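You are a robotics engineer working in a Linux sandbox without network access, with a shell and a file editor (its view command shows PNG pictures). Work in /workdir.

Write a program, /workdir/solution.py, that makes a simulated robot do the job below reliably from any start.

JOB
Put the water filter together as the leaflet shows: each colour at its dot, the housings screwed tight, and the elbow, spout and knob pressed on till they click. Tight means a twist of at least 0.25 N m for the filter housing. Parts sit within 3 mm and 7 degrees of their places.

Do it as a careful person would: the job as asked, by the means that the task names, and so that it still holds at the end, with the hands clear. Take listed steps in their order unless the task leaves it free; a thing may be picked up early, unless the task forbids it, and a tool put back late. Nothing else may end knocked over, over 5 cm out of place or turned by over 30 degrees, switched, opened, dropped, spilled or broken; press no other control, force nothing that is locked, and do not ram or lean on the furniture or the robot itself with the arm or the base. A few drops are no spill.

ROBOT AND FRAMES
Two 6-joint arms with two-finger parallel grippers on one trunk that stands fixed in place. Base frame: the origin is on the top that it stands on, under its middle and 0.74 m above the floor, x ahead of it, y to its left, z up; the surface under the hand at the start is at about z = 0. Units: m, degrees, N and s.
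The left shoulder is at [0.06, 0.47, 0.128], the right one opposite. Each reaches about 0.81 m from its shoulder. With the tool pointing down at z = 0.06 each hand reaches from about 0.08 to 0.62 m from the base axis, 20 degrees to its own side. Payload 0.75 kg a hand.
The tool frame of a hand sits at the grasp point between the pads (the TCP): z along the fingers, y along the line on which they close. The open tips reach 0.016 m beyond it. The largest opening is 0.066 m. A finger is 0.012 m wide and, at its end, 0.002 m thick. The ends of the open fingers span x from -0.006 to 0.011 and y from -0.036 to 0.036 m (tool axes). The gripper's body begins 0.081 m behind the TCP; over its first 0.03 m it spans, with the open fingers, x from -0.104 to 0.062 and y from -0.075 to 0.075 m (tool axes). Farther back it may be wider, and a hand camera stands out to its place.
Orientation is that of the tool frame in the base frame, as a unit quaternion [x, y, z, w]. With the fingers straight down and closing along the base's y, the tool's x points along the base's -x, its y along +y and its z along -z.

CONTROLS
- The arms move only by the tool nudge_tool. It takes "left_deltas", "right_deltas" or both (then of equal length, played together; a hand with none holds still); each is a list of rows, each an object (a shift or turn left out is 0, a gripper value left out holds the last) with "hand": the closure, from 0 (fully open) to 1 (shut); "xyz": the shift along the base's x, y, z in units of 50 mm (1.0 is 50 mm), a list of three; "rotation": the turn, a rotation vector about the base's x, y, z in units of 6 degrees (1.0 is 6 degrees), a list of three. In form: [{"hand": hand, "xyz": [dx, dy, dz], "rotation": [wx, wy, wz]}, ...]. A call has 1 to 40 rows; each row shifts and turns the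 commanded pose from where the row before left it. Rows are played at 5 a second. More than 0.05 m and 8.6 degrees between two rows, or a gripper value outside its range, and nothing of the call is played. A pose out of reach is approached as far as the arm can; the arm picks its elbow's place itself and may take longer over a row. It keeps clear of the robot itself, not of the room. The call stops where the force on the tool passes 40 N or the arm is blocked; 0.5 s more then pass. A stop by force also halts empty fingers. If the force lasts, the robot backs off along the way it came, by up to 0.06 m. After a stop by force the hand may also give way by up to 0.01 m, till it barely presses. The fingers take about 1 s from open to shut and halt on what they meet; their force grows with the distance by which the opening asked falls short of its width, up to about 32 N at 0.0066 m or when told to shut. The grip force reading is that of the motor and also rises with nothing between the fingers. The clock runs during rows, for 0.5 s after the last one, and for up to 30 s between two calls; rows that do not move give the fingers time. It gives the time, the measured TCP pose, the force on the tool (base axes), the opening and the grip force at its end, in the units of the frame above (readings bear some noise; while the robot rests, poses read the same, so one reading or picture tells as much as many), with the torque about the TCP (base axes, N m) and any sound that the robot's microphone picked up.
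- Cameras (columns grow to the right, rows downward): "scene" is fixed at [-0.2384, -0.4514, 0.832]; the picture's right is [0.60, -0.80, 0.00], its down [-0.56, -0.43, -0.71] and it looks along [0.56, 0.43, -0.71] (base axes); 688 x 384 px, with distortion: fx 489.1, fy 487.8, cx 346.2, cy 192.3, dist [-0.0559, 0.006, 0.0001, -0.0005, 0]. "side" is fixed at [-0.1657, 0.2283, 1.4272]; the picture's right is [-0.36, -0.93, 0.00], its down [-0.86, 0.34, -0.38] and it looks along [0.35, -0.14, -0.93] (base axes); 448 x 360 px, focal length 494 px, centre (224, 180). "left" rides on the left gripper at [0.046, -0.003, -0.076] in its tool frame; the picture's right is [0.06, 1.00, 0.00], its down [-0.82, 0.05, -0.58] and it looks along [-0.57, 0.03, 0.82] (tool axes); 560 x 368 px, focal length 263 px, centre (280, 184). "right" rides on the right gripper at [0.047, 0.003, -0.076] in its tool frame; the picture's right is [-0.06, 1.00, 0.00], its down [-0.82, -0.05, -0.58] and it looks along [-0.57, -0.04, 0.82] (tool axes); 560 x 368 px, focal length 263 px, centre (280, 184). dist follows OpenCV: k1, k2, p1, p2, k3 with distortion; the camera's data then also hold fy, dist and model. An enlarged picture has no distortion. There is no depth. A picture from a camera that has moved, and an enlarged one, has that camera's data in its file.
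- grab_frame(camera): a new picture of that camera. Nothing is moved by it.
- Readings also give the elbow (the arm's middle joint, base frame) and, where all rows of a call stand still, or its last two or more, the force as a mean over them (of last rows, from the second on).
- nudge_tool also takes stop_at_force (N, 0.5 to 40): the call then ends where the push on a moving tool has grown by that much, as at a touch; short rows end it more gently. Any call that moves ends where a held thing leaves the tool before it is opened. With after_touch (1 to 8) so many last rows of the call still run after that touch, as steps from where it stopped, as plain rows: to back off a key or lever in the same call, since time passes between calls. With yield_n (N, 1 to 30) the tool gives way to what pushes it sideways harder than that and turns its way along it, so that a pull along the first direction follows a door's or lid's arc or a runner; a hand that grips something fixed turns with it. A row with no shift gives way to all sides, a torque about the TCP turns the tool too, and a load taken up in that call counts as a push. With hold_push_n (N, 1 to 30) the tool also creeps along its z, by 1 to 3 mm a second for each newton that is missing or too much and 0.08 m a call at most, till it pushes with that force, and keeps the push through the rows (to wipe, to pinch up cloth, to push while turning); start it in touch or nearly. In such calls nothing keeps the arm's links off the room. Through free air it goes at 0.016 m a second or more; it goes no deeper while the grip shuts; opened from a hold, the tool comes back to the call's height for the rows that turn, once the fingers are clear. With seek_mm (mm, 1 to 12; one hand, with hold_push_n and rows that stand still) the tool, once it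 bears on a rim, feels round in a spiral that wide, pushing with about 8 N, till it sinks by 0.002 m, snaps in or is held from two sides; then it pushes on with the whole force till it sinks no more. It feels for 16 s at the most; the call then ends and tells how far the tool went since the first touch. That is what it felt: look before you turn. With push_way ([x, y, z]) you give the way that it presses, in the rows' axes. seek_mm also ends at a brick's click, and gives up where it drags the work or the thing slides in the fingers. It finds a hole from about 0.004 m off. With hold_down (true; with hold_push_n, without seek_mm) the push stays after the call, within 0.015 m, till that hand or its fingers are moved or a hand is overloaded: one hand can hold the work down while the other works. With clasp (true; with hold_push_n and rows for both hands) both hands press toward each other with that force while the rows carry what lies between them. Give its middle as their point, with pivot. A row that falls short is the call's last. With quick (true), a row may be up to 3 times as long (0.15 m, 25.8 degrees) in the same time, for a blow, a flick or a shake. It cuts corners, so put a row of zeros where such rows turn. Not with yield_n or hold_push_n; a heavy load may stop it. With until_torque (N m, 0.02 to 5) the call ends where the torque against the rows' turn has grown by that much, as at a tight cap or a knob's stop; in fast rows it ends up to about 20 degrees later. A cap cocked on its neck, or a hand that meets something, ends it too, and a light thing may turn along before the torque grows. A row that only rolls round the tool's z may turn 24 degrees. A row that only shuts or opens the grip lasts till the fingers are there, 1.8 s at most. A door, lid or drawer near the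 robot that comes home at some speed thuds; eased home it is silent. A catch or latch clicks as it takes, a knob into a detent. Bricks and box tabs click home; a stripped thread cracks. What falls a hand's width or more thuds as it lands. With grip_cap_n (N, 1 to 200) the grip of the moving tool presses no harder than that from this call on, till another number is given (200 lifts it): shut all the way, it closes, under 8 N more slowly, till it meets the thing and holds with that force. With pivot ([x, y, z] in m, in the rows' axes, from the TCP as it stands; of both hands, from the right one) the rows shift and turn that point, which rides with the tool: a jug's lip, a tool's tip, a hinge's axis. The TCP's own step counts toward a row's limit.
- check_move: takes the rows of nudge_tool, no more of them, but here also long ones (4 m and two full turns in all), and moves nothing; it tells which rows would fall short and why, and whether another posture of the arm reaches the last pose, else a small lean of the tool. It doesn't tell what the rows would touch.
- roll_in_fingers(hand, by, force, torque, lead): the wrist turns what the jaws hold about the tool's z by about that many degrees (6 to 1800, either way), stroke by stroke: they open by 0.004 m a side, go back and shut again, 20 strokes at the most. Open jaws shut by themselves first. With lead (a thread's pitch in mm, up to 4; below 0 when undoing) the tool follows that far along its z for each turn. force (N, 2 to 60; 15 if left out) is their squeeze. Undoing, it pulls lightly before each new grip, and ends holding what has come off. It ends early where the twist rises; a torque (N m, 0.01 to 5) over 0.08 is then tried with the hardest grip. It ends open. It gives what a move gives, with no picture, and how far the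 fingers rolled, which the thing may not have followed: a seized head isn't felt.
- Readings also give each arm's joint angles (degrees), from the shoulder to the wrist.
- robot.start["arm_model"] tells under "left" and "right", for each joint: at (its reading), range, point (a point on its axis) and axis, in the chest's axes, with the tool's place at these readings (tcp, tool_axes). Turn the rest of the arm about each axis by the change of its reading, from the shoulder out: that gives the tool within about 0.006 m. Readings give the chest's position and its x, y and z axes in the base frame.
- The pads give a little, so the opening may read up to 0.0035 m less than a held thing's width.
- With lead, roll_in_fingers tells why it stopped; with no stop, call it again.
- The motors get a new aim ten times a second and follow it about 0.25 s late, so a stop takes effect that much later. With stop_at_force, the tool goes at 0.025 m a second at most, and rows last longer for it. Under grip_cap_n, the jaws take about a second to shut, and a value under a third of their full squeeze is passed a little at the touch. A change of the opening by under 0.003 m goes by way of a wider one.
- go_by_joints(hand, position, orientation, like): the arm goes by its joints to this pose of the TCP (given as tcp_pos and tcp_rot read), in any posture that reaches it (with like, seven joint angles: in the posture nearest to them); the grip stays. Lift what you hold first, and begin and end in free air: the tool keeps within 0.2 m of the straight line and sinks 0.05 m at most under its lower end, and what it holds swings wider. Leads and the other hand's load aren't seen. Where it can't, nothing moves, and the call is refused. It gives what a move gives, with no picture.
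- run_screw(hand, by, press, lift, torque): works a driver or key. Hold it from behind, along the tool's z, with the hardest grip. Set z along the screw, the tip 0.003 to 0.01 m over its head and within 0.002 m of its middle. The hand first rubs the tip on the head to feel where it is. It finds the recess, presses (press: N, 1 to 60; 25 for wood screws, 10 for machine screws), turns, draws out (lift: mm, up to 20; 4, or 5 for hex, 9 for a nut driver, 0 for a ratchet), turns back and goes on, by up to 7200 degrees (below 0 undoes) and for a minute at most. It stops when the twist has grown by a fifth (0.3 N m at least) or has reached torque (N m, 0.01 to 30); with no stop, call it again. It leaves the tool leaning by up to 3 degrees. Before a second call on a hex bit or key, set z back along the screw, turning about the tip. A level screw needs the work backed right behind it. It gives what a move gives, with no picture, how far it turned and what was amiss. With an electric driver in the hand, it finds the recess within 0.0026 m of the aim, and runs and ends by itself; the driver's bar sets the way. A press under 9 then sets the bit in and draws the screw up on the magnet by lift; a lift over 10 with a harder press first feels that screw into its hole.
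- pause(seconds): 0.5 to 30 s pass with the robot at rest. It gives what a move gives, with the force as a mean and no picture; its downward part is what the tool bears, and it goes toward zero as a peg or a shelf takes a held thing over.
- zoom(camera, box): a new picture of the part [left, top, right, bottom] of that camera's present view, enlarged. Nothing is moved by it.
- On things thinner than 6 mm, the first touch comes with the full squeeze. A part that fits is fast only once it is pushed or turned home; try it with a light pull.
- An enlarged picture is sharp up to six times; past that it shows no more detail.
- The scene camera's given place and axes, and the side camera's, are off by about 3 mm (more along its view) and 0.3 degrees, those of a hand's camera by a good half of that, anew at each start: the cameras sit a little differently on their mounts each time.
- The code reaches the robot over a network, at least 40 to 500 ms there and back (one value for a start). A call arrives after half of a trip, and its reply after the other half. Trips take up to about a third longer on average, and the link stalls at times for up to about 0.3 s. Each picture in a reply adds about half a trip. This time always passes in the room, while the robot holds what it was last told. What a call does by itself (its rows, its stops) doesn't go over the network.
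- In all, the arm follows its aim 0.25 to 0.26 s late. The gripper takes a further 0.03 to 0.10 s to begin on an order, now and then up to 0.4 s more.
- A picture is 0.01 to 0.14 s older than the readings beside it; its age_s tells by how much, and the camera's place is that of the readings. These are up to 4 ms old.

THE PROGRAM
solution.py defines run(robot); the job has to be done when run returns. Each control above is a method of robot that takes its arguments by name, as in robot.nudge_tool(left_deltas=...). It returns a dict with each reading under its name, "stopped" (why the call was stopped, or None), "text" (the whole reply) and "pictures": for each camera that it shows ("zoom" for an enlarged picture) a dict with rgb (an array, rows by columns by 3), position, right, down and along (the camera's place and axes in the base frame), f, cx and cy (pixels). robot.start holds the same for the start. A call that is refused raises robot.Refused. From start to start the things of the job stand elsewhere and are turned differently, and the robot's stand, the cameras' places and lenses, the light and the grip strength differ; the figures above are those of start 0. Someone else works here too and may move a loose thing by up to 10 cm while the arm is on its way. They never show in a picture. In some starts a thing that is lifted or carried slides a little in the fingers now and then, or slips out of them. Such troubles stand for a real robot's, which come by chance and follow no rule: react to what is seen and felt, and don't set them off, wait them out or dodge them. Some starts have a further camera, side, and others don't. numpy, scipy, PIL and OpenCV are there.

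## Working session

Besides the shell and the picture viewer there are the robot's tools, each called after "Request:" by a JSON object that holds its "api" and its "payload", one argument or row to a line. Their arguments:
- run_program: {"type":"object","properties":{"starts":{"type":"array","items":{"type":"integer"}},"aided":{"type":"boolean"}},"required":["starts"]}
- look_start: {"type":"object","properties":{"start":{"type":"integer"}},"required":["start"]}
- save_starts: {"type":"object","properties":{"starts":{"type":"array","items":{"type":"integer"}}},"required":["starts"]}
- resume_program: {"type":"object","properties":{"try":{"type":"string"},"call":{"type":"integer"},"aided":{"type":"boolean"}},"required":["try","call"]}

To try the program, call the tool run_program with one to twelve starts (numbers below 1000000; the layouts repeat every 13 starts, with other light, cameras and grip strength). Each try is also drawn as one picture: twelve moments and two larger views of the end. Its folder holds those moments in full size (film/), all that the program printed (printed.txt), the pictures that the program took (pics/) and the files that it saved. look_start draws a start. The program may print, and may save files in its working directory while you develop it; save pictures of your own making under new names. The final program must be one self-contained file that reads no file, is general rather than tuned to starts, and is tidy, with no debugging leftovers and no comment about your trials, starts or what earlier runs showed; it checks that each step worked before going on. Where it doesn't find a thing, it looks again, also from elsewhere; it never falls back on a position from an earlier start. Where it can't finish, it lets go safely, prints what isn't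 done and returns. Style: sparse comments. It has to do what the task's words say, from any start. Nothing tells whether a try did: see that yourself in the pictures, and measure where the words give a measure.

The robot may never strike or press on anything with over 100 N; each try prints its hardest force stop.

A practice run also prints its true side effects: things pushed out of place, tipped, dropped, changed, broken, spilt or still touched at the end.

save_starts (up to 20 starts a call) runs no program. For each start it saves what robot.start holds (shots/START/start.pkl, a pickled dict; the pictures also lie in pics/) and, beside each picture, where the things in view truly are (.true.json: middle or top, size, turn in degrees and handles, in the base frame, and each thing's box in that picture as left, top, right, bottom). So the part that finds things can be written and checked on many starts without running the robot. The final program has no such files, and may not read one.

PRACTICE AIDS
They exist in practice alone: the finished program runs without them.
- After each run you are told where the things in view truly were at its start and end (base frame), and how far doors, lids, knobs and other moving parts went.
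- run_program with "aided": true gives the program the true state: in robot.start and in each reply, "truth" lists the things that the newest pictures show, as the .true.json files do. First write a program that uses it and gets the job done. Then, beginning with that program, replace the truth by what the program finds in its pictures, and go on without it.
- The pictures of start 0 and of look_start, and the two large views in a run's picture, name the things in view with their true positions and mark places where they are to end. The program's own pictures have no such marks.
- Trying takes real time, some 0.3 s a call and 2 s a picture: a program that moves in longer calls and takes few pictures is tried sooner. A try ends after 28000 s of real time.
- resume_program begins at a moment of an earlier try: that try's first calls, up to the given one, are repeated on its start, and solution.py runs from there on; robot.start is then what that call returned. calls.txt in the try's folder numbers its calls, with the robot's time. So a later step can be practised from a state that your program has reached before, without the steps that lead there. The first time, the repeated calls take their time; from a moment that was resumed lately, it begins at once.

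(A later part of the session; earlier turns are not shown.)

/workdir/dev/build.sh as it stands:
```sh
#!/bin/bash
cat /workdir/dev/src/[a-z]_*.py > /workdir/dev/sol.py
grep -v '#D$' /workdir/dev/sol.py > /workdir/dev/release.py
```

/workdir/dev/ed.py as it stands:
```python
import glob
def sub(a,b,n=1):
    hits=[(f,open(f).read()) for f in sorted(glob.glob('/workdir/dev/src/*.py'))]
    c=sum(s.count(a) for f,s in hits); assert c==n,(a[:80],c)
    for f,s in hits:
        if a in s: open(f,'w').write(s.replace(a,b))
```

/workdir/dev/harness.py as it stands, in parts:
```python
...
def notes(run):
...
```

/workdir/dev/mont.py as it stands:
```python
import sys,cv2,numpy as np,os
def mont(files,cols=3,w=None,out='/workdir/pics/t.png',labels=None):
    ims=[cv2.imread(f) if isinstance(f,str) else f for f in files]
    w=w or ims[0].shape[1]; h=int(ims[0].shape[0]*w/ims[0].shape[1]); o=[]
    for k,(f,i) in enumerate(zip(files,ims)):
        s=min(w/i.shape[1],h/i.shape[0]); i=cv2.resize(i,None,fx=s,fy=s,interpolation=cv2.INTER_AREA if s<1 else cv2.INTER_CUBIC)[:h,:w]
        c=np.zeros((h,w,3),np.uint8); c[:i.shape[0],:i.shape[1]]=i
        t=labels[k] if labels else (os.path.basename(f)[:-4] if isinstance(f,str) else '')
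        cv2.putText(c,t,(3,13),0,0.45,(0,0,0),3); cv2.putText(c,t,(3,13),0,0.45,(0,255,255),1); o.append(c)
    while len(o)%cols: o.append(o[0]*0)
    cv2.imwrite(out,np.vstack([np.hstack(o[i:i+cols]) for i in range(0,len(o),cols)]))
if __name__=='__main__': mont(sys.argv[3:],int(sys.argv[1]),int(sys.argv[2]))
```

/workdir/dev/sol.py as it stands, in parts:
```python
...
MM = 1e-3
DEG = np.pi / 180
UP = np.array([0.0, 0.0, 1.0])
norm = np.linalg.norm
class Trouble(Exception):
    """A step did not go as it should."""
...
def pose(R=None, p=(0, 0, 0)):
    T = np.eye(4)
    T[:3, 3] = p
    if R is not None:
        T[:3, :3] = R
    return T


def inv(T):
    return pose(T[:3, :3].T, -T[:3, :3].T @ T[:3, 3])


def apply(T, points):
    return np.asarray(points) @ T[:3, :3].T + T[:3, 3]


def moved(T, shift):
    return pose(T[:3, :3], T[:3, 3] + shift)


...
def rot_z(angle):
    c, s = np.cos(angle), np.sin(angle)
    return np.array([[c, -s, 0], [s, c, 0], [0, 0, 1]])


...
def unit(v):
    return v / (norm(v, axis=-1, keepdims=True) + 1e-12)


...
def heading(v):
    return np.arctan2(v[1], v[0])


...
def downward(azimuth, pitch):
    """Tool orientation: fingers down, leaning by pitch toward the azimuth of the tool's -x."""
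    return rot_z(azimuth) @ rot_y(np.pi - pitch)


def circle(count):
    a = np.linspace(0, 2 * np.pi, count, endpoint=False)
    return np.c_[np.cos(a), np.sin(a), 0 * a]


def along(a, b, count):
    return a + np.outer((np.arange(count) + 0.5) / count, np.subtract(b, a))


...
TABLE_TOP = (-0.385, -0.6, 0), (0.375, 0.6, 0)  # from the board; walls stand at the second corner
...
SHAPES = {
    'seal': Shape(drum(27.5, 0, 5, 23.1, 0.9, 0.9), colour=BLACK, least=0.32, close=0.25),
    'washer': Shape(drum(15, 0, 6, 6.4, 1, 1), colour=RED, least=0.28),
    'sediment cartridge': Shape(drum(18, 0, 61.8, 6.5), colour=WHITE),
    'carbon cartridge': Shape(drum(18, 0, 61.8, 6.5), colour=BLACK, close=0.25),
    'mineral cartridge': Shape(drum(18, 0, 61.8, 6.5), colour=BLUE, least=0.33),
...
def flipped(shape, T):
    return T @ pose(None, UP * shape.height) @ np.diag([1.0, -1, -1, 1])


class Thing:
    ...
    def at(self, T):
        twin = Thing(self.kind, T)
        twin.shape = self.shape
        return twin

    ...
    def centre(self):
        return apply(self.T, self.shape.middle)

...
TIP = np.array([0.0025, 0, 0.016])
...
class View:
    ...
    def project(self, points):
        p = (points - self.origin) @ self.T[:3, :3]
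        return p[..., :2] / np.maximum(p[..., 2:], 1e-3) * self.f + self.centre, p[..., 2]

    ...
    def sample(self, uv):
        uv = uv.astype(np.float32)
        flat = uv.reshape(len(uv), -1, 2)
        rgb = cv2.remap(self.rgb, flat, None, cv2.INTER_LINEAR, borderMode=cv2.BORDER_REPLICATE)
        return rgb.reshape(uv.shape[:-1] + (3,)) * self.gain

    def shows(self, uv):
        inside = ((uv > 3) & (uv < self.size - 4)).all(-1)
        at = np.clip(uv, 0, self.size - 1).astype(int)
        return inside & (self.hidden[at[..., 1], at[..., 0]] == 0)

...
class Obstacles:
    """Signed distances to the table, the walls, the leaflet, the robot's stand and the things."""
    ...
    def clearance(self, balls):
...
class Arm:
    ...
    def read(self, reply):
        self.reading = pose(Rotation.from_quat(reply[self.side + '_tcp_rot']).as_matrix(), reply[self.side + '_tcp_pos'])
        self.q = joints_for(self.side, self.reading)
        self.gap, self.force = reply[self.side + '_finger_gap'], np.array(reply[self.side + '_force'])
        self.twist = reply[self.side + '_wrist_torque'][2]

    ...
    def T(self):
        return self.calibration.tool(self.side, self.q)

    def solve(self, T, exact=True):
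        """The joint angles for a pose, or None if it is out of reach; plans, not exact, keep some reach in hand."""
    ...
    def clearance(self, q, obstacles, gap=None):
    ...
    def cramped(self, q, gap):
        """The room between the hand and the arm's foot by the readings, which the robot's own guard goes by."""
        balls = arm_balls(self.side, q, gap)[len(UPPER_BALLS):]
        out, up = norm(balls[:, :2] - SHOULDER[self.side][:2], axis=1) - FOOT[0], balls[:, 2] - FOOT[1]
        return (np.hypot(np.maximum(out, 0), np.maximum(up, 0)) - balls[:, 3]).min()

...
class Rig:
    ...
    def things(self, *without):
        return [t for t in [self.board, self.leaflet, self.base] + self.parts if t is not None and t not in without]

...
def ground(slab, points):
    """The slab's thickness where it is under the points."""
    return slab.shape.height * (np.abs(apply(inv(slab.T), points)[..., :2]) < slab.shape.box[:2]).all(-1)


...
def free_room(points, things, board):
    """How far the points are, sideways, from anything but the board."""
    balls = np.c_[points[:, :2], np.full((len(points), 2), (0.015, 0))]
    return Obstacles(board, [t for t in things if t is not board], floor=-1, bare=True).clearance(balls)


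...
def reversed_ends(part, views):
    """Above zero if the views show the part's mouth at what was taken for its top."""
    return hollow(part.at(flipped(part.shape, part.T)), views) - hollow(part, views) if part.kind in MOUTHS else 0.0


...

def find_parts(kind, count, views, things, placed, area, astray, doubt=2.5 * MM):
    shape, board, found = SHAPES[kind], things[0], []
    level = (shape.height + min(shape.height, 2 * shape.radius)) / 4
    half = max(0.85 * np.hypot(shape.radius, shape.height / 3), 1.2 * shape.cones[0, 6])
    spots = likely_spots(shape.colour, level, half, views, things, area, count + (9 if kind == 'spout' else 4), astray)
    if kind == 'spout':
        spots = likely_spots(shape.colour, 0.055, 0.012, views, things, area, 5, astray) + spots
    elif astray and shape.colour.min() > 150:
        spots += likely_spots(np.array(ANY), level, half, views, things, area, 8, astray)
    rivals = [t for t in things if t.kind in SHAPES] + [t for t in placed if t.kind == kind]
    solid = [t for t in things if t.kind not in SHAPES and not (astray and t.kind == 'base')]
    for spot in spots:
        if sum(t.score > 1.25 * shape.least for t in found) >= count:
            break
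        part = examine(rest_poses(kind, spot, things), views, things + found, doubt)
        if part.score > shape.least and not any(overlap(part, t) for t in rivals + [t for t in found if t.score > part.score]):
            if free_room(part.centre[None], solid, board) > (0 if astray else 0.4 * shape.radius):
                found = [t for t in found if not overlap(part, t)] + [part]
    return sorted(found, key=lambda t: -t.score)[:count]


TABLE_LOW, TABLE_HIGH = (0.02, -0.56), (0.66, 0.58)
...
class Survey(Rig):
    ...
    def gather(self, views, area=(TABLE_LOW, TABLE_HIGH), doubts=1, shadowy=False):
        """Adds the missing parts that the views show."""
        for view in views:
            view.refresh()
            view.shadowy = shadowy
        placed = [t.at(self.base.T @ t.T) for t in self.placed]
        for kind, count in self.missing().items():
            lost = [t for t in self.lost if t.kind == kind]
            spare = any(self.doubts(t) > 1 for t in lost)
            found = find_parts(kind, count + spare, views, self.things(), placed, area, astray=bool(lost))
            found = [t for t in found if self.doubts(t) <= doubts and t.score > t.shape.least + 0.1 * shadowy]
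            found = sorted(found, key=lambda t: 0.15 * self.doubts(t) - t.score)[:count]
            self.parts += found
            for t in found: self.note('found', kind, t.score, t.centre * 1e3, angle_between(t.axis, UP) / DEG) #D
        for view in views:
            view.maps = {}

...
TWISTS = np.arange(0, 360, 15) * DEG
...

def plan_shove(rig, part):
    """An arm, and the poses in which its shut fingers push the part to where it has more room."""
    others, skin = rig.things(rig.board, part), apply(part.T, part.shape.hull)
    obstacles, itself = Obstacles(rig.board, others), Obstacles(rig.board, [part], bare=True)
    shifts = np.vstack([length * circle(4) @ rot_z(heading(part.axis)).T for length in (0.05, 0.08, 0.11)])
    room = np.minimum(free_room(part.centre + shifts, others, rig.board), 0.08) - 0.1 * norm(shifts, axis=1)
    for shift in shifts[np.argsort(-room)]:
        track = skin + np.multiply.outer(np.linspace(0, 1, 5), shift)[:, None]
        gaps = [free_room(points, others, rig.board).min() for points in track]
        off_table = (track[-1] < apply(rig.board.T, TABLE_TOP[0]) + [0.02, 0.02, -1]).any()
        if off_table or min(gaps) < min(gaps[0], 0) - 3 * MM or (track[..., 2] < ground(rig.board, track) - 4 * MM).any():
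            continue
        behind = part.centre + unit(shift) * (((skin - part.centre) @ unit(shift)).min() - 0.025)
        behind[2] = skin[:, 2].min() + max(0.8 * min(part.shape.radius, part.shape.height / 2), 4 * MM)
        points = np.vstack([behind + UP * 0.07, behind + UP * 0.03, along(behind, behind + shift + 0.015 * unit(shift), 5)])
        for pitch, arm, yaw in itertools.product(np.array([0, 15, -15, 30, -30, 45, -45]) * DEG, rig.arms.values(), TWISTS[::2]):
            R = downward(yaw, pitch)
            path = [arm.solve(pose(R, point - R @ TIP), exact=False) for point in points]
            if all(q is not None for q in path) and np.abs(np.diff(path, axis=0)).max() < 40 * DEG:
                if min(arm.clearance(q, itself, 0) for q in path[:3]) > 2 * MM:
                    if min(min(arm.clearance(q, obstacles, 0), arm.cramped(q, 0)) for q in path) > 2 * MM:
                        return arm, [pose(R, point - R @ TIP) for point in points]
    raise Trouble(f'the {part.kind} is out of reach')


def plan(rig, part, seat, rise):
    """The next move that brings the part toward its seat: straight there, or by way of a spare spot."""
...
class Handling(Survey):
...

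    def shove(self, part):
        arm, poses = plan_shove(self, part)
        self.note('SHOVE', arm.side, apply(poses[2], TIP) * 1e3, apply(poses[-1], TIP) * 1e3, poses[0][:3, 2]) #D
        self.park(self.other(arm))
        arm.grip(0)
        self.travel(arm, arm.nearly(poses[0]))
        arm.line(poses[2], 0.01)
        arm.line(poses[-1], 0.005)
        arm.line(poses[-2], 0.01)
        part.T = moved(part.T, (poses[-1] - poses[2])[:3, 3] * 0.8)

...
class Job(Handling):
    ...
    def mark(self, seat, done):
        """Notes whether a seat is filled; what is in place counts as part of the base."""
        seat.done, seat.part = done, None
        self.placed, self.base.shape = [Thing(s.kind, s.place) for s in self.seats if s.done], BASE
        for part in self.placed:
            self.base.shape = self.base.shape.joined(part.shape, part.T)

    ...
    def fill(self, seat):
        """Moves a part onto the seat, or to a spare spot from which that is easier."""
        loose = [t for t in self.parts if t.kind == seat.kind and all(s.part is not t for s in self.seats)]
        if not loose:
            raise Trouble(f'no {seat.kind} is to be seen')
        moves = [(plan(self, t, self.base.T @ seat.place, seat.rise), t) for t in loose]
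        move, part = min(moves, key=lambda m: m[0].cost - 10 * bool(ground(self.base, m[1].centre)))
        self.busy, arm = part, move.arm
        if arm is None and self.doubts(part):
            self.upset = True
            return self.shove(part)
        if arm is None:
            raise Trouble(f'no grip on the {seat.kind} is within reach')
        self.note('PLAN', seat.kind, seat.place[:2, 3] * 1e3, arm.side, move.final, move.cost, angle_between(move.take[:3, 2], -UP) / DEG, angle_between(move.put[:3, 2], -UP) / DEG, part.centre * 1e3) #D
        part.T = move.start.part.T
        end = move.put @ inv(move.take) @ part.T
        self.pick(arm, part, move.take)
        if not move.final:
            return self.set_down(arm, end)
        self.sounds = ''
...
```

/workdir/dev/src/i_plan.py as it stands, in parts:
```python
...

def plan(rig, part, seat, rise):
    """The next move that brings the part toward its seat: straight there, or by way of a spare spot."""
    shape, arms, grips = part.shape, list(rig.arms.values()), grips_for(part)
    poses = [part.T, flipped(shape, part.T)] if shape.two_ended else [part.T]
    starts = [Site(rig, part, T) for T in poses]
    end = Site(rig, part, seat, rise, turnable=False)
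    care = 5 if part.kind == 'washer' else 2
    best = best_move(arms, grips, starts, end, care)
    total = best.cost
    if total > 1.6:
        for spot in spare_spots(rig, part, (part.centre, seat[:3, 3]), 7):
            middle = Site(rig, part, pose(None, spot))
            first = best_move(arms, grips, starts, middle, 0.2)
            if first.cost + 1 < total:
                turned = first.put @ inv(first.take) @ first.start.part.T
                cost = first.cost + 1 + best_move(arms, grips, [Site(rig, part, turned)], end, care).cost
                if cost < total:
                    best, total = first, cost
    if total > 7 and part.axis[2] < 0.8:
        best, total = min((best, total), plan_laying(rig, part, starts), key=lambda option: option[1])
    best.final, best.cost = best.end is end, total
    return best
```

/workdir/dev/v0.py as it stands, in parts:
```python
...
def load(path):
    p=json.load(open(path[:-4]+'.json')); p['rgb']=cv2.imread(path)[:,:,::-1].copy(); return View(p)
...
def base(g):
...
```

View /workdir/pics/t.png

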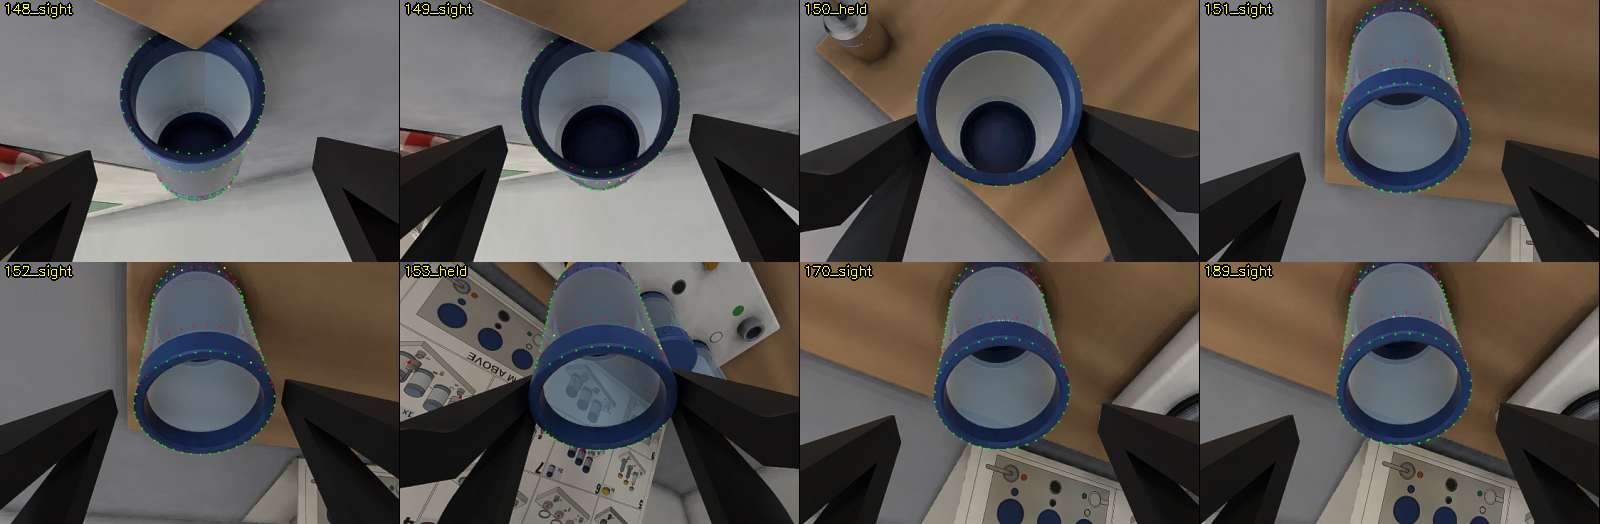

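```bash
cd /workdir/dev; cat > t36.py <<'EOF'
from ds import *
import sol
rows=pickle.load(open('housings.pkl','rb'))
def measure(part,view):
    to=apply(inv(part.T),view.origin)
    uv=view.project(apply(part.T,np.multiply.outer((4,9,14,19),circle(16))*MM))[0]
    shown=view.shows(uv)
    if unit(to)[2]<-0.3 and shown.mean()>0.7:
        l=np.log(view.sample(uv).mean(-1)+10)[shown]
        ring=circle(16)[circle(16)@unit(to*[1,1,0])<0.3]
        u2=view.project(apply(part.T,np.multiply.outer((9,24),ring)*MM))[0]
        s2=view.shows(u2).all(0)
        i,o=np.log(view.sample(u2).mean(-1)+10)[:,s2]
        return np.ptp(np.percentile(l,(15,85))), np.median(np.abs(o-i)) if s2.mean()>.7 else np.nan, -unit(to)[2], s2.mean()
out=[]
for run,k,v,t in rows:
    v.rgb=cv2.imdecode(v.rgb,1); v.hidden=cv2.imdecode(v.hidden,0)
    a=measure(t.at(flipped(t.shape,t.T)),v); b=measure(t,v)
    out.append((run,k,t.score,a,b))
    if hasattr(sol,'MOUTHS') and 'housing' in sol.MOUTHS: out[-1]+=(reversed_ends(t,[v]),)
    v.rgb=None
A=np.array([o[3] for o in out if o[3]])
print(len(A)); 
for c in (0,1): print(np.round(np.nanpercentile(A[:,c],(5,25,50,75,90,93,95)),2))
for o in out:
    if o[4] or not o[3] or o[3][0]>0.12 or o[3][1]>0.1 or np.isnan(o[3][1]): print(o[0],o[1],round(o[2],2),o[3] and np.round(o[3],2),o[4] and np.round(o[4],2),*o[5:])
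EOF
python t36.py
```

```text
316
[0.04 0.06 0.08 0.11 0.14 0.15 0.18]
[0.02 0.03 0.04 0.06 0.1  0.11 0.12]
037_start13 196 0.62 [0.1  0.1  0.89 1.  ] None
037_start13 199 0.58 [0.12 0.11 0.83 1.  ] None
037_start14 181 0.73 [0.16 0.03 0.78 1.  ] None
037_start16 147 0.01 [0.13 0.06 0.74 1.  ] None
037_start18 115 0.83 None None
037_start18 118 0.6 [0.17 0.05 0.79 1.  ] None
037_start18 134 0.79 None None
037_start18 135 0.76 None None
037_start18 137 0.54 [0.1 nan 1.  0.7] None
037_start18 138 0.52 [0.1   nan 0.99 0.56] None
037_start19 125 0.58 [0.14 0.09 0.87 1.  ] None
037_start19 142 0.83 None None
037_start21 105 0.65 [0.19 0.06 0.49 1.  ] None
037_start21 128 0.67 [0.13 0.12 0.79 1.  ] None
037_start21 131 0.57 [0.13 0.06 0.8  1.  ] None
037_start21 148 0.82 None None
037_start22 95 0.73 [0.12 0.05 0.52 1.  ] None
037_start22 118 0.63 [0.12 0.06 0.87 1.  ] None
037_start22 119 0.69 [0.09 0.1  0.8  1.  ] None
037_start22 137 0.71 None None
037_start22 138 0.71 None None
037_start23 136 0.79 None None
037_start23 137 0.75 None None
037_start23 139 0.02 [0.05  nan 1.   0.7 ] None
037_start23 140 0.01 [0.06  nan 1.   0.6 ] None
037_start23 141 0.0 [0.04  nan 1.   0.67] None
037_start23 143 0.01 [0.04  nan 1.   0.56] None
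037_start23 144 0.0 [0.05  nan 1.   0.67] None
037_start23 145 0.01 [0.03  nan 1.   0.6 ] None
037_start23 147 0.0 [0.06  nan 1.   0.67] None
037_start23 148 0.01 [0.05  nan 1.   0.67] None
037_start24 102 0.8 [0.16 0.06 0.61 1.  ] None
037_start24 103 0.73 [0.14 0.11 0.49 1.  ] None
037_start24 140 0.71 [0.1  0.11 0.81 1.  ] None
037_start25 131 0.76 None None
037_start25 132 0.75 None None
039_start26 138 0.58 [0.13 0.03 0.78 1.  ] None
039_start27 116 0.73 [0.14 0.09 0.76 1.  ] None
039_start28 91 0.78 [0.16 0.01 0.62 1.  ] None
039_start28 92 0.73 [0.15 0.04 0.52 1.  ] None
039_start28 116 0.6 [0.13 0.09 0.89 1.  ] None
039_start29 103 0.73 [0.12 0.04 0.51 1.  ] None
039_start29 130 0.46 [0.12 0.04 0.78 1.  ] None
039_start30 121 0.55 [0.14 0.08 0.86 1.  ] None
039_start30 137 0.82 [0.06 0.11 0.38 1.  ] None
039_start30 138 0.81 None None
039_start30 141 0.78 [0.09 0.13 0.79 1.  ] None
039_start31 96 0.77 [0.15 0.02 0.6  1.  ] None
039_start31 97 0.67 [0.15 0.04 0.51 1.  ] None
039_start31 117 0.8 None None
039_start31 120 0.71 [0.18 0.05 0.79 1.  ] None
039_start31 136 0.77 None None
039_start31 137 0.76 None None
039_start31 139 0.79 [0.1  0.12 0.35 1.  ] None
039_start31 140 0.68 None None
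039_start32 120 0.55 [0.12 0.1  0.88 1.  ] None
039_start32 137 0.78 None None
039_start33 99 0.5 [0.13 0.09 0.87 1.  ] None
039_start33 119 0.69 [0.11 0.11 0.87 1.  ] None
039_start34 123 0.61 [0.13 0.07 0.8  1.  ] None
039_start34 140 0.78 None None
039_start35 98 0.74 [0.14 0.03 0.51 1.  ] None
039_start35 122 0.68 [0.08 0.11 0.79 1.  ] None
039_start35 141 0.74 None None
039_start35 142 0.76 None None
039_start36 119 0.44 [0.14 0.05 0.78 1.  ] None
039_start36 135 0.76 None None
039_start36 136 0.76 None None
039_start36 138 0.52 [0.11  nan 1.   0.5 ] None
039_start36 139 0.48 [0.11  nan 1.   0.3 ] None
039_start37 98 0.73 [0.13 0.03 0.46 1.  ] None
041_start40 128 0.72 [0.15 0.04 0.79 1.  ] None
041_start40 144 0.73 None None
041_start40 145 0.74 None None
041_start41 90 0.77 [0.12 0.01 0.6  1.  ] None
041_start41 91 0.72 [0.14 0.04 0.49 1.  ] None
041_start41 115 0.62 [0.13 0.05 0.88 1.  ] None
041_start42 145 0.58 [0.12 0.05 0.81 1.  ] None
041_start43 118 0.54 [0.1  0.11 0.87 1.  ] None
041_start43 135 0.83 None None
041_start44 119 0.82 None None
041_start44 122 0.62 [0.21 0.04 0.8  1.  ] None
041_start44 138 0.78 None None
041_start44 139 0.78 None None
041_start44 141 0.55 [0.13  nan 1.   0.6 ] None
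041_start44 142 0.52 [0.11  nan 1.   0.5 ] None
041_start46 121 0.67 [0.13 0.1  0.88 1.  ] None
041_start46 141 0.66 [0.14 0.11 0.88 1.  ] None
041_start47 146 0.62 [0.13 0.08 0.82 1.  ] None
041_start47 163 0.79 None None
041_start48 129 0.72 [0.07 0.12 0.79 1.  ] None
041_start48 132 0.6 [0.13 0.05 0.82 1.  ] None
041_start48 148 0.64 [0.74 0.86 0.88 1.  ] None
041_start48 149 0.72 [1.67 1.03 0.94 1.  ] None
041_start48 151 0.67 [0.8  0.6  0.78 1.  ] None
041_start48 152 0.62 [0.85 0.75 0.69 1.  ] None
041_start48 170 0.63 [0.91 0.67 0.78 1.  ] None
041_start48 171 0.64 [0.99 0.79 0.71 1.  ] None
041_start48 189 0.63 [0.9  0.69 0.79 1.  ] None
041_start48 190 0.62 [0.99 0.74 0.71 1.  ] None
041_start48 208 0.87 [1.45 0.61 0.99 1.  ] None
041_start48 209 0.87 [1.43 0.66 0.96 1.  ] None
041_start48 227 0.68 [0.85 0.62 0.69 1.  ] None
041_start48 228 0.6 [1.01 0.42 0.61 1.  ] None
041_start48 229 0.58 None [0.6   nan 0.53 0.3 ]
041_start48 230 0.67 None [0.84  nan 0.56 0.4 ]
041_start48 232 0.36 None None
041_start49 127 0.57 None None
041_start49 128 0.59 None None
041_start49 130 0.48 [0.74 0.24 0.86 1.  ] None
041_start49 131 0.53 [1.06 0.24 0.79 1.  ] None
041_start50 105 0.79 [0.12 0.04 0.59 1.  ] None
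041_start50 106 0.78 [0.15 0.03 0.5  1.  ] None
041_start50 132 0.73 [0.06 0.1  0.79 1.  ] None
041_start50 151 0.76 None None
041_start50 152 0.75 None None
041_start50 154 0.85 [0.11 0.11 0.55 1.  ] None
```

```bash
cd /workdir/dev; cat > e.py <<'EOF'
from ed import sub
sub("""MOUTHS = {'knob': (3.5, 7.5), 'cap': (16.5, 20.5), 'elbow': (8, 14.5)}  # radii (mm) in and round the hollow of the foot
""","""SQUAT = ('knob', 'cap')  # only the mouth tells their ends apart
# Radii (mm) in and round the hollow of the foot; a housing's are all in it.
MOUTHS = {'knob': (3.5, 7.5), 'cap': (16.5, 20.5), 'elbow': (8, 14.5), 'housing': (4, 9, 14, 19)}
""")
sub("either = shape.two_ended or (kind in MOUTHS and not len(shape.tube))","either = shape.two_ended or kind in SQUAT")
sub("    if kind in MOUTHS and not len(shape.tube):\n","    if kind in SQUAT:\n")
sub("""    signs = []
    for view in views:
        to = apply(inv(part.T), view.origin)
        ring = circle(16)[circle(16) @ unit(to * [1, 1, 0]) < 0.3]
""","""    signs, clear = [], part.kind == 'housing'
    for view in views:
        to = apply(inv(part.T), view.origin)
        ring = circle(16)[clear | (circle(16) @ unit(to * [1, 1, 0]) < 0.3)]
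""")
sub("""        if unit(to)[2] < -0.3 and shown.mean() > 0.7:
            inner, outer = np.log(view.sample(uv).mean(-1) + 10)[:, shown]
            signs.append(np.clip(np.median(outer - inner), -0.05, 0.3) - 0.13)
""","""        if unit(to)[2] < (-0.45 if clear else -0.3) and shown.mean() > (0.55 if clear else 0.7):
            light = np.log(view.sample(uv).mean(-1) + 10)[:, shown]
            contrast = np.ptp(np.percentile(light, (15, 85))) - 0.17 if clear else np.median(light[1] - light[0])
            signs.append(np.clip(contrast, -0.05, 0.3) - 0.13)
""")
EOF
python e.py && ./build.sh && sed -i 's/^    if o\[4\] or not.*: print/    if o[5]>-0.07 and (o[5]!=0 or o[0][-2:] in ("48","49")): print/' t36.py && python t36.py
cat > t37.py <<'EOF'
from ds import *
import harness,sol,sys
rig,n=pickle.load(open('/workdir/runs/041_start45/ck/c455.ck','rb'))
for t in rig.parts: t.shape=sol.SHAPES[t.kind]
rig.mark(rig.seats[0],True)
print(rig.board.T[:3,3],rig.base.T[:3,3],rig.leaflet.centre)
for t in rig.parts+rig.lost: print(t.kind,(t.centre*1e3).round(),t.axis)
part=[t for t in rig.parts if t.kind=='carbon cartridge'][0]
seat=[s for s in rig.seats if s.kind==part.kind][0]
T0=part.T
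for dy in (0,.05,.08,.11,.15,.2,-.11,-.2,-.3):
    part.T=moved(T0,np.array([0,dy,0]))
    t0=time.time(); move=plan(rig,part,rig.base.T@seat.place,seat.rise); print(dy,'plan',move.arm and move.arm.side,move.cost,time.time()-t0, free_room(part.centre[None],rig.things(rig.board,part),rig.board))
EOF
python t37.py
```

```text
316
[0.04 0.06 0.08 0.11 0.14 0.15 0.18]
[0.02 0.03 0.04 0.06 0.1  0.11 0.12]
041_start48 148 0.64 [0.74 0.86 0.88 1.  ] None 0.16999999999999998
041_start48 149 0.72 [1.67 1.03 0.94 1.  ] None 0.16999999999999998
041_start48 151 0.67 [0.8  0.6  0.78 1.  ] None 0.16999999999999998
041_start48 152 0.62 [0.85 0.75 0.69 1.  ] None 0.16999999999999998
041_start48 170 0.63 [0.91 0.67 0.78 1.  ] None 0.16999999999999998
041_start48 171 0.64 [0.99 0.79 0.71 1.  ] None 0.16999999999999998
041_start48 189 0.63 [0.9  0.69 0.79 1.  ] None 0.16999999999999998
041_start48 190 0.62 [0.99 0.74 0.71 1.  ] None 0.16999999999999998
041_start48 208 0.87 [1.45 0.61 0.99 1.  ] None 0.16999999999999998
041_start48 209 0.87 [1.43 0.66 0.96 1.  ] None 0.16999999999999998
041_start48 227 0.68 [0.85 0.62 0.69 1.  ] None 0.16999999999999998
041_start48 228 0.6 [1.01 0.42 0.61 1.  ] None 0.16999999999999998
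041_start48 230 0.67 None [0.84  nan 0.56 0.4 ] -0.06408627033233641
041_start48 232 0.36 None None 0.0
041_start48 234 0.63 [0.06 0.07 0.38 1.  ] None 0.0
041_start49 127 0.57 None None 0.0
041_start49 128 0.59 None None 0.0
041_start49 130 0.48 [0.74 0.24 0.86 1.  ] None 0.16999999999999998
041_start49 131 0.53 [1.06 0.24 0.79 1.  ] None 0.16999999999999998
[ 0.314  0.016 -0.001] [0.352 0.014 0.012] [0.566 0.053 0.132]
housing [ 398. -176.   56.] [-0.     0.001  1.   ]
housing [ 386. -464.   25.] [ 0.067 -0.998 -0.001]
housing [ 399. -261.   56.] [ 0.003 -0.003  1.   ]
cap [ 308. -235.   18.] [ 0.    -0.001  1.   ]
cap [  66. -273.    6.] [ 0.002 -0.002  1.   ]
cap [ 214. -192.   17.] [0.003 0.001 1.   ]
mineral cartridge [495. 342.  30.] [-0.005 -0.006  1.   ]
flow limiter [255.  82.  20.] [-0.005 -0.008  1.   ]
check valve [452. -77.  20.] [-0.002 -0.001  1.   ]
knob [203. -50.  22.] [0.001 0.    1.   ]
elbow [ 146. -140.   20.] [-0.003 -0.002  1.   ]
spout [ 192. -302.   31.] [-0.     0.001  1.   ]
carbon cartridge [479. 115.  20.] [ 0.01   0.999 -0.033]
carbon cartridge [414.  85. 188.] [0.003 0.006 1.   ]
carbon cartridge [477. 115.  22.] [-0.031 -0.998  0.053]
0 plan None inf 0.33881211280822754 [0.016]
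0.05 plan None inf 0.3298501968383789 [0.017]
0.08 plan None inf 0.3291149139404297 [0.018]
0.11 plan None inf 0.3402135372161865 [0.018]
0.15 plan left 2.5053158266863917 0.4371318817138672 [0.019]
0.2 plan left 2.606052328147537 0.44553422927856445 [0.013]
-0.11 plan None inf 0.3473947048187256 [0.014]
-0.2 plan None inf 0.34476351737976074 [0.012]
-0.3 plan right 2.9202464210635695 1.4091062545776367 [0.033]
```

```bash
cd /workdir/dev; cat > e.py <<'EOF'
from ed import sub
sub('''def plan_shove(rig, part):
    """An arm, and the poses in which its shut fingers push the part to where it has more room."""
    others, skin = rig.things(rig.board, part), apply(part.T, part.shape.hull)
    obstacles, itself = Obstacles(rig.board, others), Obstacles(rig.board, [part], bare=True)
    shifts = np.vstack([length * circle(4) @ rot_z(heading(part.axis)).T for length in (0.05, 0.08, 0.11)])
''','''def pushing(rig, points, obstacles, part):
    """An arm and its poses that take the shut fingers along the points; the first three keep off the part."""
    itself = Obstacles(rig.board, [part], bare=True)
    for pitch, arm, yaw in itertools.product(np.array([0, 15, -15, 30, -30, 45, -45]) * DEG, rig.arms.values(), TWISTS[::2]):
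        R = downward(yaw, pitch)
        poses = [pose(R, point - R @ TIP) for point in points]
        path = [arm.solve(T, exact=False) for T in poses]
        if all(q is not None for q in path) and np.abs(np.diff(path, axis=0)).max() < 40 * DEG:
            if min(arm.clearance(q, itself, 0) for q in path[:3]) > 2 * MM:
                if min(min(arm.clearance(q, obstacles, 0), arm.cramped(q, 0)) for q in path) > 2 * MM:
                    return arm, poses
    return None


def plan_shove(rig, part, seat, rise):
    """An arm and the poses that push the part to where it can be gripped, or else to where it has most room."""
    others, start, skin = rig.things(rig.board, part), part.T, apply(part.T, part.shape.hull)
    obstacles, best = Obstacles(rig.board, others), None
    shifts = np.vstack([length * circle(4) @ rot_z(heading(part.axis)).T for length in (0.05, 0.08, 0.11, 0.15, 0.19, 0.24)])
''')
sub('''        points = np.vstack([behind + UP * 0.07, behind + UP * 0.03, along(behind, behind + shift + 0.015 * unit(shift), 5)])
        for pitch, arm, yaw in itertools.product(np.array([0, 15, -15, 30, -30, 45, -45]) * DEG, rig.arms.values(), TWISTS[::2]):
            R = downward(yaw, pitch)
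            path = [arm.solve(pose(R, point - R @ TIP), exact=False) for point in points]
            if all(q is not None for q in path) and np.abs(np.diff(path, axis=0)).max() < 40 * DEG:
                if min(arm.clearance(q, itself, 0) for q in path[:3]) > 2 * MM:
                    if min(min(arm.clearance(q, obstacles, 0), arm.cramped(q, 0)) for q in path) > 2 * MM:
                        return arm, [pose(R, point - R @ TIP) for point in points]
    raise Trouble(f'the {part.kind} is out of reach')
''','''        points = np.vstack([behind + UP * 0.07, behind + UP * 0.03, along(behind, behind + shift + 0.015 * unit(shift), 7)])
        part.T = moved(start, shift - 0.015 * unit(shift))
        helps = plan(rig, part, seat, rise).arm is not None
        part.T = start
        push = pushing(rig, points, obstacles, part) if helps or best is None else None
        if push and helps:
            return push
        best = best or push
    if best is None:
        raise Trouble(f'the {part.kind} is out of reach')
    return best
''')
sub("""        track = skin + np.multiply.outer(np.linspace(0, 1, 5), shift)[:, None]""","""        track = skin + np.multiply.outer(np.linspace(0, 1, 7), shift)[:, None]""")
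sub("""    def shove(self, part):
        arm, poses = plan_shove(self, part)
""","""    def shove(self, part, seat):
        arm, poses = plan_shove(self, part, self.base.T @ seat.place, seat.rise)
""")
sub("            return self.shove(part)\n","            return self.shove(part, seat)\n")
sub("""        if not loose:
            raise""","""        if not loose:
            seat.tries += 3
            raise""")
sub("def find_parts(kind, count, views, things, placed, area, astray, doubt=2.5 * MM):\n    shape, board, found = SHAPES[kind], things[0], []\n",
    "def find_parts(kind, count, views, things, placed, area, lost, doubt=2.5 * MM):\n    shape, board, found, astray = SHAPES[kind], things[0], [], bool(lost)\n")
sub("""    rivals = [t for t in things if t.kind in SHAPES] + [t""","""    spots += [t.centre for t in lost[-3:]]
    rivals = [t for t in things if t.kind in SHAPES] + [t""")
sub("placed, area, astray=bool(lost))","placed, area, lost)")
EOF
python e.py && ./build.sh && cat > t37.py <<'EOF'
from ds import *
import harness,sol,sys
for f,kind,near in (('041_start45/ck/c455.ck','carbon cartridge',(.48,.1,0)),('037_start24/ck/c1253.ck','housing',(.14,.36,0))):
    rig,n=pickle.load(open('/workdir/runs/'+f,'rb'))
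    for t in rig.parts: t.shape=sol.SHAPES[t.kind]
    rig.mark(rig.seats[0],True)
    part=min([t for t in rig.parts if t.kind==kind],key=lambda t:norm(t.centre-near))
    seat=[s for s in rig.seats if s.kind==part.kind and not s.done][0]
    for k in range(3):
        t0=time.time(); move=plan(rig,part,rig.base.T@seat.place,seat.rise); print('plan',move.arm and move.arm.side,move.cost,time.time()-t0)
        if move.arm: break
        t0=time.time(); arm,poses=plan_shove(rig,part,rig.base.T@seat.place,seat.rise); print(arm.side,apply(poses[2],TIP),apply(poses[-1],TIP),poses[0][:3,2],time.time()-t0)
        d=(poses[-1]-poses[2])[:3,3]; part.T=moved(part.T,d-.025*unit(d)); print(part.centre)
rig,n=pickle.load(open('/workdir/runs/041_start49/ck/c1078.ck','rb'))
for t in rig.parts: t.shape=sol.SHAPES[t.kind]
rig.mark(rig.seats[0],True)
print([(t.kind,(t.centre*1e3).round()) for t in rig.lost])
views=[v for k,tag,v,t,o in harness.notes('041_start49') if k in (149,151,153,155)]
for v in views: v.maps={}
rig.parts=[t for t in rig.parts if t.kind!='cap']
lost=[t for t in rig.lost if t.kind=='cap']
for L in (lost,):
    found=find_parts('cap',1,views,rig.things(),[t.at(rig.base.T@t.T) for t in rig.placed],(TABLE_LOW,TABLE_HIGH),L)
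    print([(t.score,t.centre,t.axis) for t in found])
    if found:
        rig.parts+=found; seat=[s for s in rig.seats if not s.done][0]
        move=plan(rig,found[0],rig.base.T@seat.place,seat.rise); print(seat.kind,move.arm and move.arm.side,move.cost,move.final)
EOF
python t37.py
```

```text
plan None inf 0.3737006187438965
left [0.479 0.167 0.016] [0.479 0.111 0.016] [ 0.  0. -1.] 6.021566152572632
[0.479 0.084 0.02 ]
plan None inf 0.3715481758117676
left [0.478 0.032 0.016] [0.479 0.088 0.016] [ 0.224 -0.129 -0.966] 7.186749696731567
[0.479 0.115 0.02 ]
plan None inf 0.3961606025695801
left [0.479 0.167 0.016] [0.479 0.111 0.016] [ 0.  0. -1.] 6.122570276260376
[0.479 0.084 0.02 ]
plan None inf 0.2978935241699219
left [0.191 0.395 0.019] [0.122 0.352 0.019] [-0.129  0.224 -0.966] 7.057647228240967
[0.09  0.332 0.024]
plan None inf 0.2593810558319092
left [0.145 0.366 0.019] [0.098 0.337 0.019] [-0.224  0.129 -0.966] 5.637540817260742
[0.064 0.316 0.024]
plan left 6.067487750802288 0.9956667423248291
[('housing', array([453., -67., 211.])), ('cap', array([434., -71., 118.])), ('mineral cartridge', array([434., -72.,  88.]))]
[(np.float64(0.39197017631068776), array([ 0.433, -0.076,  0.119]), array([-0.093, -0.591,  0.802]))]
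cap right 0.25990200841784866 True
```

```bash
cd /workdir/dev; cat > t38.py <<'EOF'
from ds import *
import harness,sol,sys
rig,n=pickle.load(open('/workdir/runs/041_start45/ck/c455.ck','rb'))
for t in rig.parts: t.shape=sol.SHAPES[t.kind]
rig.mark(rig.seats[0],True)
part=[t for t in rig.parts if t.kind=='carbon cartridge'][0]
seat=[s for s in rig.seats if s.kind==part.kind and not s.done][0]
others, start, skin = rig.things(rig.board, part), part.T, apply(part.T, part.shape.hull)
obstacles=Obstacles(rig.board, others)
for L in (0.11,0.15,0.19,0.24):
  for sg in (1,-1):
    shift=sg*L*unit(part.axis*[1,1,0])
    track = skin + np.multiply.outer(np.linspace(0, 1, 7), shift)[:, None]
    gaps = [free_room(points, others, rig.board).min() for points in track]
    behind = part.centre + unit(shift) * (((skin - part.centre) @ unit(shift)).min() - 0.025)
    behind[2] = skin[:, 2].min() + max(0.8 * min(part.shape.radius, part.shape.height / 2), 4 * MM)
    points = np.vstack([behind + UP * 0.07, behind + UP * 0.03, along(behind, behind + shift + 0.015 * unit(shift), 7)])
    part.T = moved(start, shift - 0.015 * unit(shift))
    helps = plan(rig, part, rig.base.T@seat.place, seat.rise).arm is not None
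    part.T = start
    print(shift,np.round(np.array(gaps)*1e3),(track[..., 2] < ground(rig.board, track) - 4 * MM).any(),helps,pushing(rig,points,obstacles,part) is not None)
EOF
python t38.py; grep -n "class Obstacles" -A48 src/e_arm.py
```

```text
[ 0.001  0.11  -0.   ] [1. 1. 1. 1. 1. 2. 2.] False False False
[-0.001 -0.11   0.   ] [ 1.  0.  0. -0. -0. -0. -1.] False False False
[ 0.001  0.15  -0.   ] [1. 1. 1. 1. 2. 2. 2.] False True False
[-0.001 -0.15   0.   ] [ 1.  0.  0. -0. -1. -1. -1.] False False False
[ 0.002  0.19  -0.   ] [  1.   1.   1.   2.   2.   2. -12.] False True False
[-0.002 -0.19   0.   ] [ 1.  0. -0. -0. -1. -1. -2.] False False False
[ 0.002  0.24  -0.   ] [  1.   1.   2.   2.   2. -14.  -0.] False True False
[-0.002 -0.24   0.   ] [ 1.  0. -0. -1. -1. -2. -1.] False False False
3:class Obstacles:
4-    """Signed distances to the table, the walls, the leaflet, the robot's stand and the things."""
5-
6-    def __init__(self, board, things, balls=(), floor=0.0, bare=False):
7-        posts = [(np.array([-0.005, 0, 0.3]), UP, 0.3, 0.06)]
8-        for x, y, _ in SHOULDER.values():
9-            posts += [(np.array([x, y, 0]), UP, FOOT[1], FOOT[0]), (np.array([x, y, 0]), UP, 0.14, 0.072)]
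10-        self.boxes, self.floor = [], floor
11-        self.walls = apply(board.T, TABLE_TOP[1])[:2]
12-        balls = [np.reshape(balls, (-1, 4))]
13-        for thing in things if bare else [board] + things:
14-            shape = thing.shape
15-            posts += [(apply(thing.T, (x, y, (z0 + z1) / 2)), thing.axis, (z1 - z0) / 2, max(r0, r1))
16-                      for x, y, z0, z1, r0, r1, _ in shape.cones if z1 - z0 > 0.5 * MM]
17-            balls.append(placed(thing.T, shape.tube[::2]))
18-            if shape is LEAFLET:
19-                self.boxes.append((inv(thing.T @ pose(None, -0.1 * UP)), shape.box + [0.008, 0.008, 0.104]))
20-            elif shape.box is not None:
21-                self.boxes.append((inv(thing.T), shape.box))
22-        posts += [(b[:3], UP, 0.8 * b[3], b[3]) for b in np.vstack(balls)]
23-        self.centre, self.axis, self.half, self.radius = (np.array(column) for column in zip(*posts))
24-        self.level, self.far = (self.centre * self.axis).sum(1), (self.centre ** 2).sum(1)
25-
26-    def clearance(self, balls):
27-        p = balls[:, :3]
28-        h = p @ self.axis.T - self.level
29-        r = np.sqrt(np.maximum((p * p).sum(1)[:, None] - 2 * p @ self.centre.T + self.far - h * h, 0)) - self.radius
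30-        h = np.abs(h) - self.half
31-        gaps = [np.where((h > 0) & (r > 0), np.hypot(h, r), np.maximum(h, r)).min(1), p[:, 2] - self.floor,
32-                (self.walls - p[:, :2]).min(1)]
33-        for T, half in self.boxes:
34-            d = np.abs(apply(T, p)) - half
35-            gaps.append(norm(np.maximum(d, 0), axis=1) + np.minimum(d.max(1), 0))
36-        return np.min(gaps, 0) - balls[:, 3]
37-
38-
39-SHORT = np.array([1.5, 1.5, 1.5, 4, 4, 4]) * DEG
40-
41-
42-class Arm:
43-    """One arm. Poses are true ones; joint angles are as read."""
44-
45-    def __init__(self, side, rig):
46-        self.side, self.rig, self.calibration = side, rig, rig.calibration
47-        self.read(rig.robot.start)
48-        self.command, self.way = self.q.copy(), np.zeros(6)
49-        self.mount = inv(self.reading) @ View(rig.robot.start['pictures'][side], side, rig.calibration).given
50-        self.held = self.grasp = None
51-
```

```bash
cd /workdir/dev; python - <<'EOF'
import re
p='/workdir/dev/src/i_plan.py'
s=open(p).read()
a=s.index('def plan_shove'); b=s.index('def plan(rig, part, seat, rise)')
new='''def plan_shove(rig, part, seat, rise):
    """An arm and the poses that push the part toward where it can be gripped, or else to where it has most room."""
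    others, start, skin = rig.things(rig.board, part), part.T, apply(part.T, part.shape.hull)
    obstacles, options = Obstacles(rig.board, others), []
    edge, gap = apply(rig.board.T, TABLE_TOP[0]) + [0.02, 0.02, -1], min(free_room(skin, others, rig.board).min(), 0)
    for way in circle(4) @ rot_z(heading(part.axis)).T:
        lengths, needed = [], np.inf
        for length in np.arange(0.02, 0.3, 0.03):
            points = skin + length * way
            if (points < edge).any() or (points[:, 2] < ground(rig.board, points) - 4 * MM).any():
                break
            if free_room(points, others, rig.board).min() < gap - 3 * MM:
                break
            lengths += [length] * int(length > 0.03)
            part.T = moved(start, (length - 0.01) * way)
            needed = length if lengths and plan(rig, part, seat, rise).arm is not None else np.inf
            part.T = start
            if needed < np.inf:
                break
        for length in lengths:
            room = min(free_room(part.centre[None] + length * way, others, rig.board)[0], 0.08)
            options.append((needed, -length if needed < np.inf else 0.1 * length - room, length, way))
    for _, _, length, way in sorted(options, key=lambda option: option[:2]):
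        behind = part.centre + way * (((skin - part.centre) @ way).min() - 0.025)
        behind[2] = skin[:, 2].min() + max(0.8 * min(part.shape.radius, part.shape.height / 2), 4 * MM)
        points = np.vstack([behind + UP * 0.07, behind + UP * 0.03, along(behind, behind + (length + 0.02) * way, 7)])
        push = pushing(rig, points, obstacles, part)
        if push:
            return push
    raise Trouble(f'the {part.kind} is out of reach')


'''
open(p,'w').write(s[:a]+new+s[b:])
EOF
./build.sh; sed -i 's/for k in range(3)/for k in range(7)/' t37.py; python t37.py
```

```text
plan None inf 0.3430626392364502
left [0.479 0.164 0.016] [0.479 0.079 0.016] [ 0.  0. -1.] 7.751984596252441
[0.478 0.054 0.02 ]
plan None inf 0.352006196975708
left [0.479 0.101 0.016] [ 0.478 -0.01   0.016] [ 0.224 -0.129 -0.966] 7.001746416091919
[ 0.478 -0.032  0.02 ]
plan None inf 0.3432302474975586
left [0.478 0.017 0.016] [ 0.477 -0.069  0.016] [ 0.25  -0.433 -0.866] 6.206494331359863
[ 0.477 -0.093  0.02 ]
plan None inf 0.34899234771728516
right [ 0.477 -0.041  0.016] [ 0.477 -0.101  0.016] [ 0.259  0.    -0.966] 5.757968425750732
[ 0.477 -0.128  0.02 ]
plan right 4.006909066311349 0.9895763397216797
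plan None inf 0.2652318477630615
left [0.191 0.395 0.019] [0.118 0.35  0.019] [-0.129  0.224 -0.966] 6.690799951553345
[0.086 0.33  0.024]
plan None inf 0.2583193778991699
left [0.032 0.296 0.019] [0.083 0.327 0.019] [ 0.224  0.129 -0.966] 1.970245599746704
[0.116 0.348 0.024]
plan None inf 0.2640223503112793
left [0.061 0.314 0.019] [0.112 0.346 0.019] [ 0.     0.259 -0.966] 7.734304428100586
[0.146 0.367 0.024]
plan None inf 0.26892733573913574
left [0.197 0.399 0.019] [0.102 0.34  0.019] [-0.129  0.224 -0.966] 1.619138240814209
[0.072 0.321 0.024]
plan left 7.467766359891486 5.697997808456421
[('housing', array([453., -67., 211.])), ('cap', array([434., -71., 118.])), ('mineral cartridge', array([434., -72.,  88.]))]
[(np.float64(0.39197017631068776), array([ 0.433, -0.076,  0.119]), array([-0.093, -0.591,  0.802]))]
cap right 0.25990200841784866 True
```

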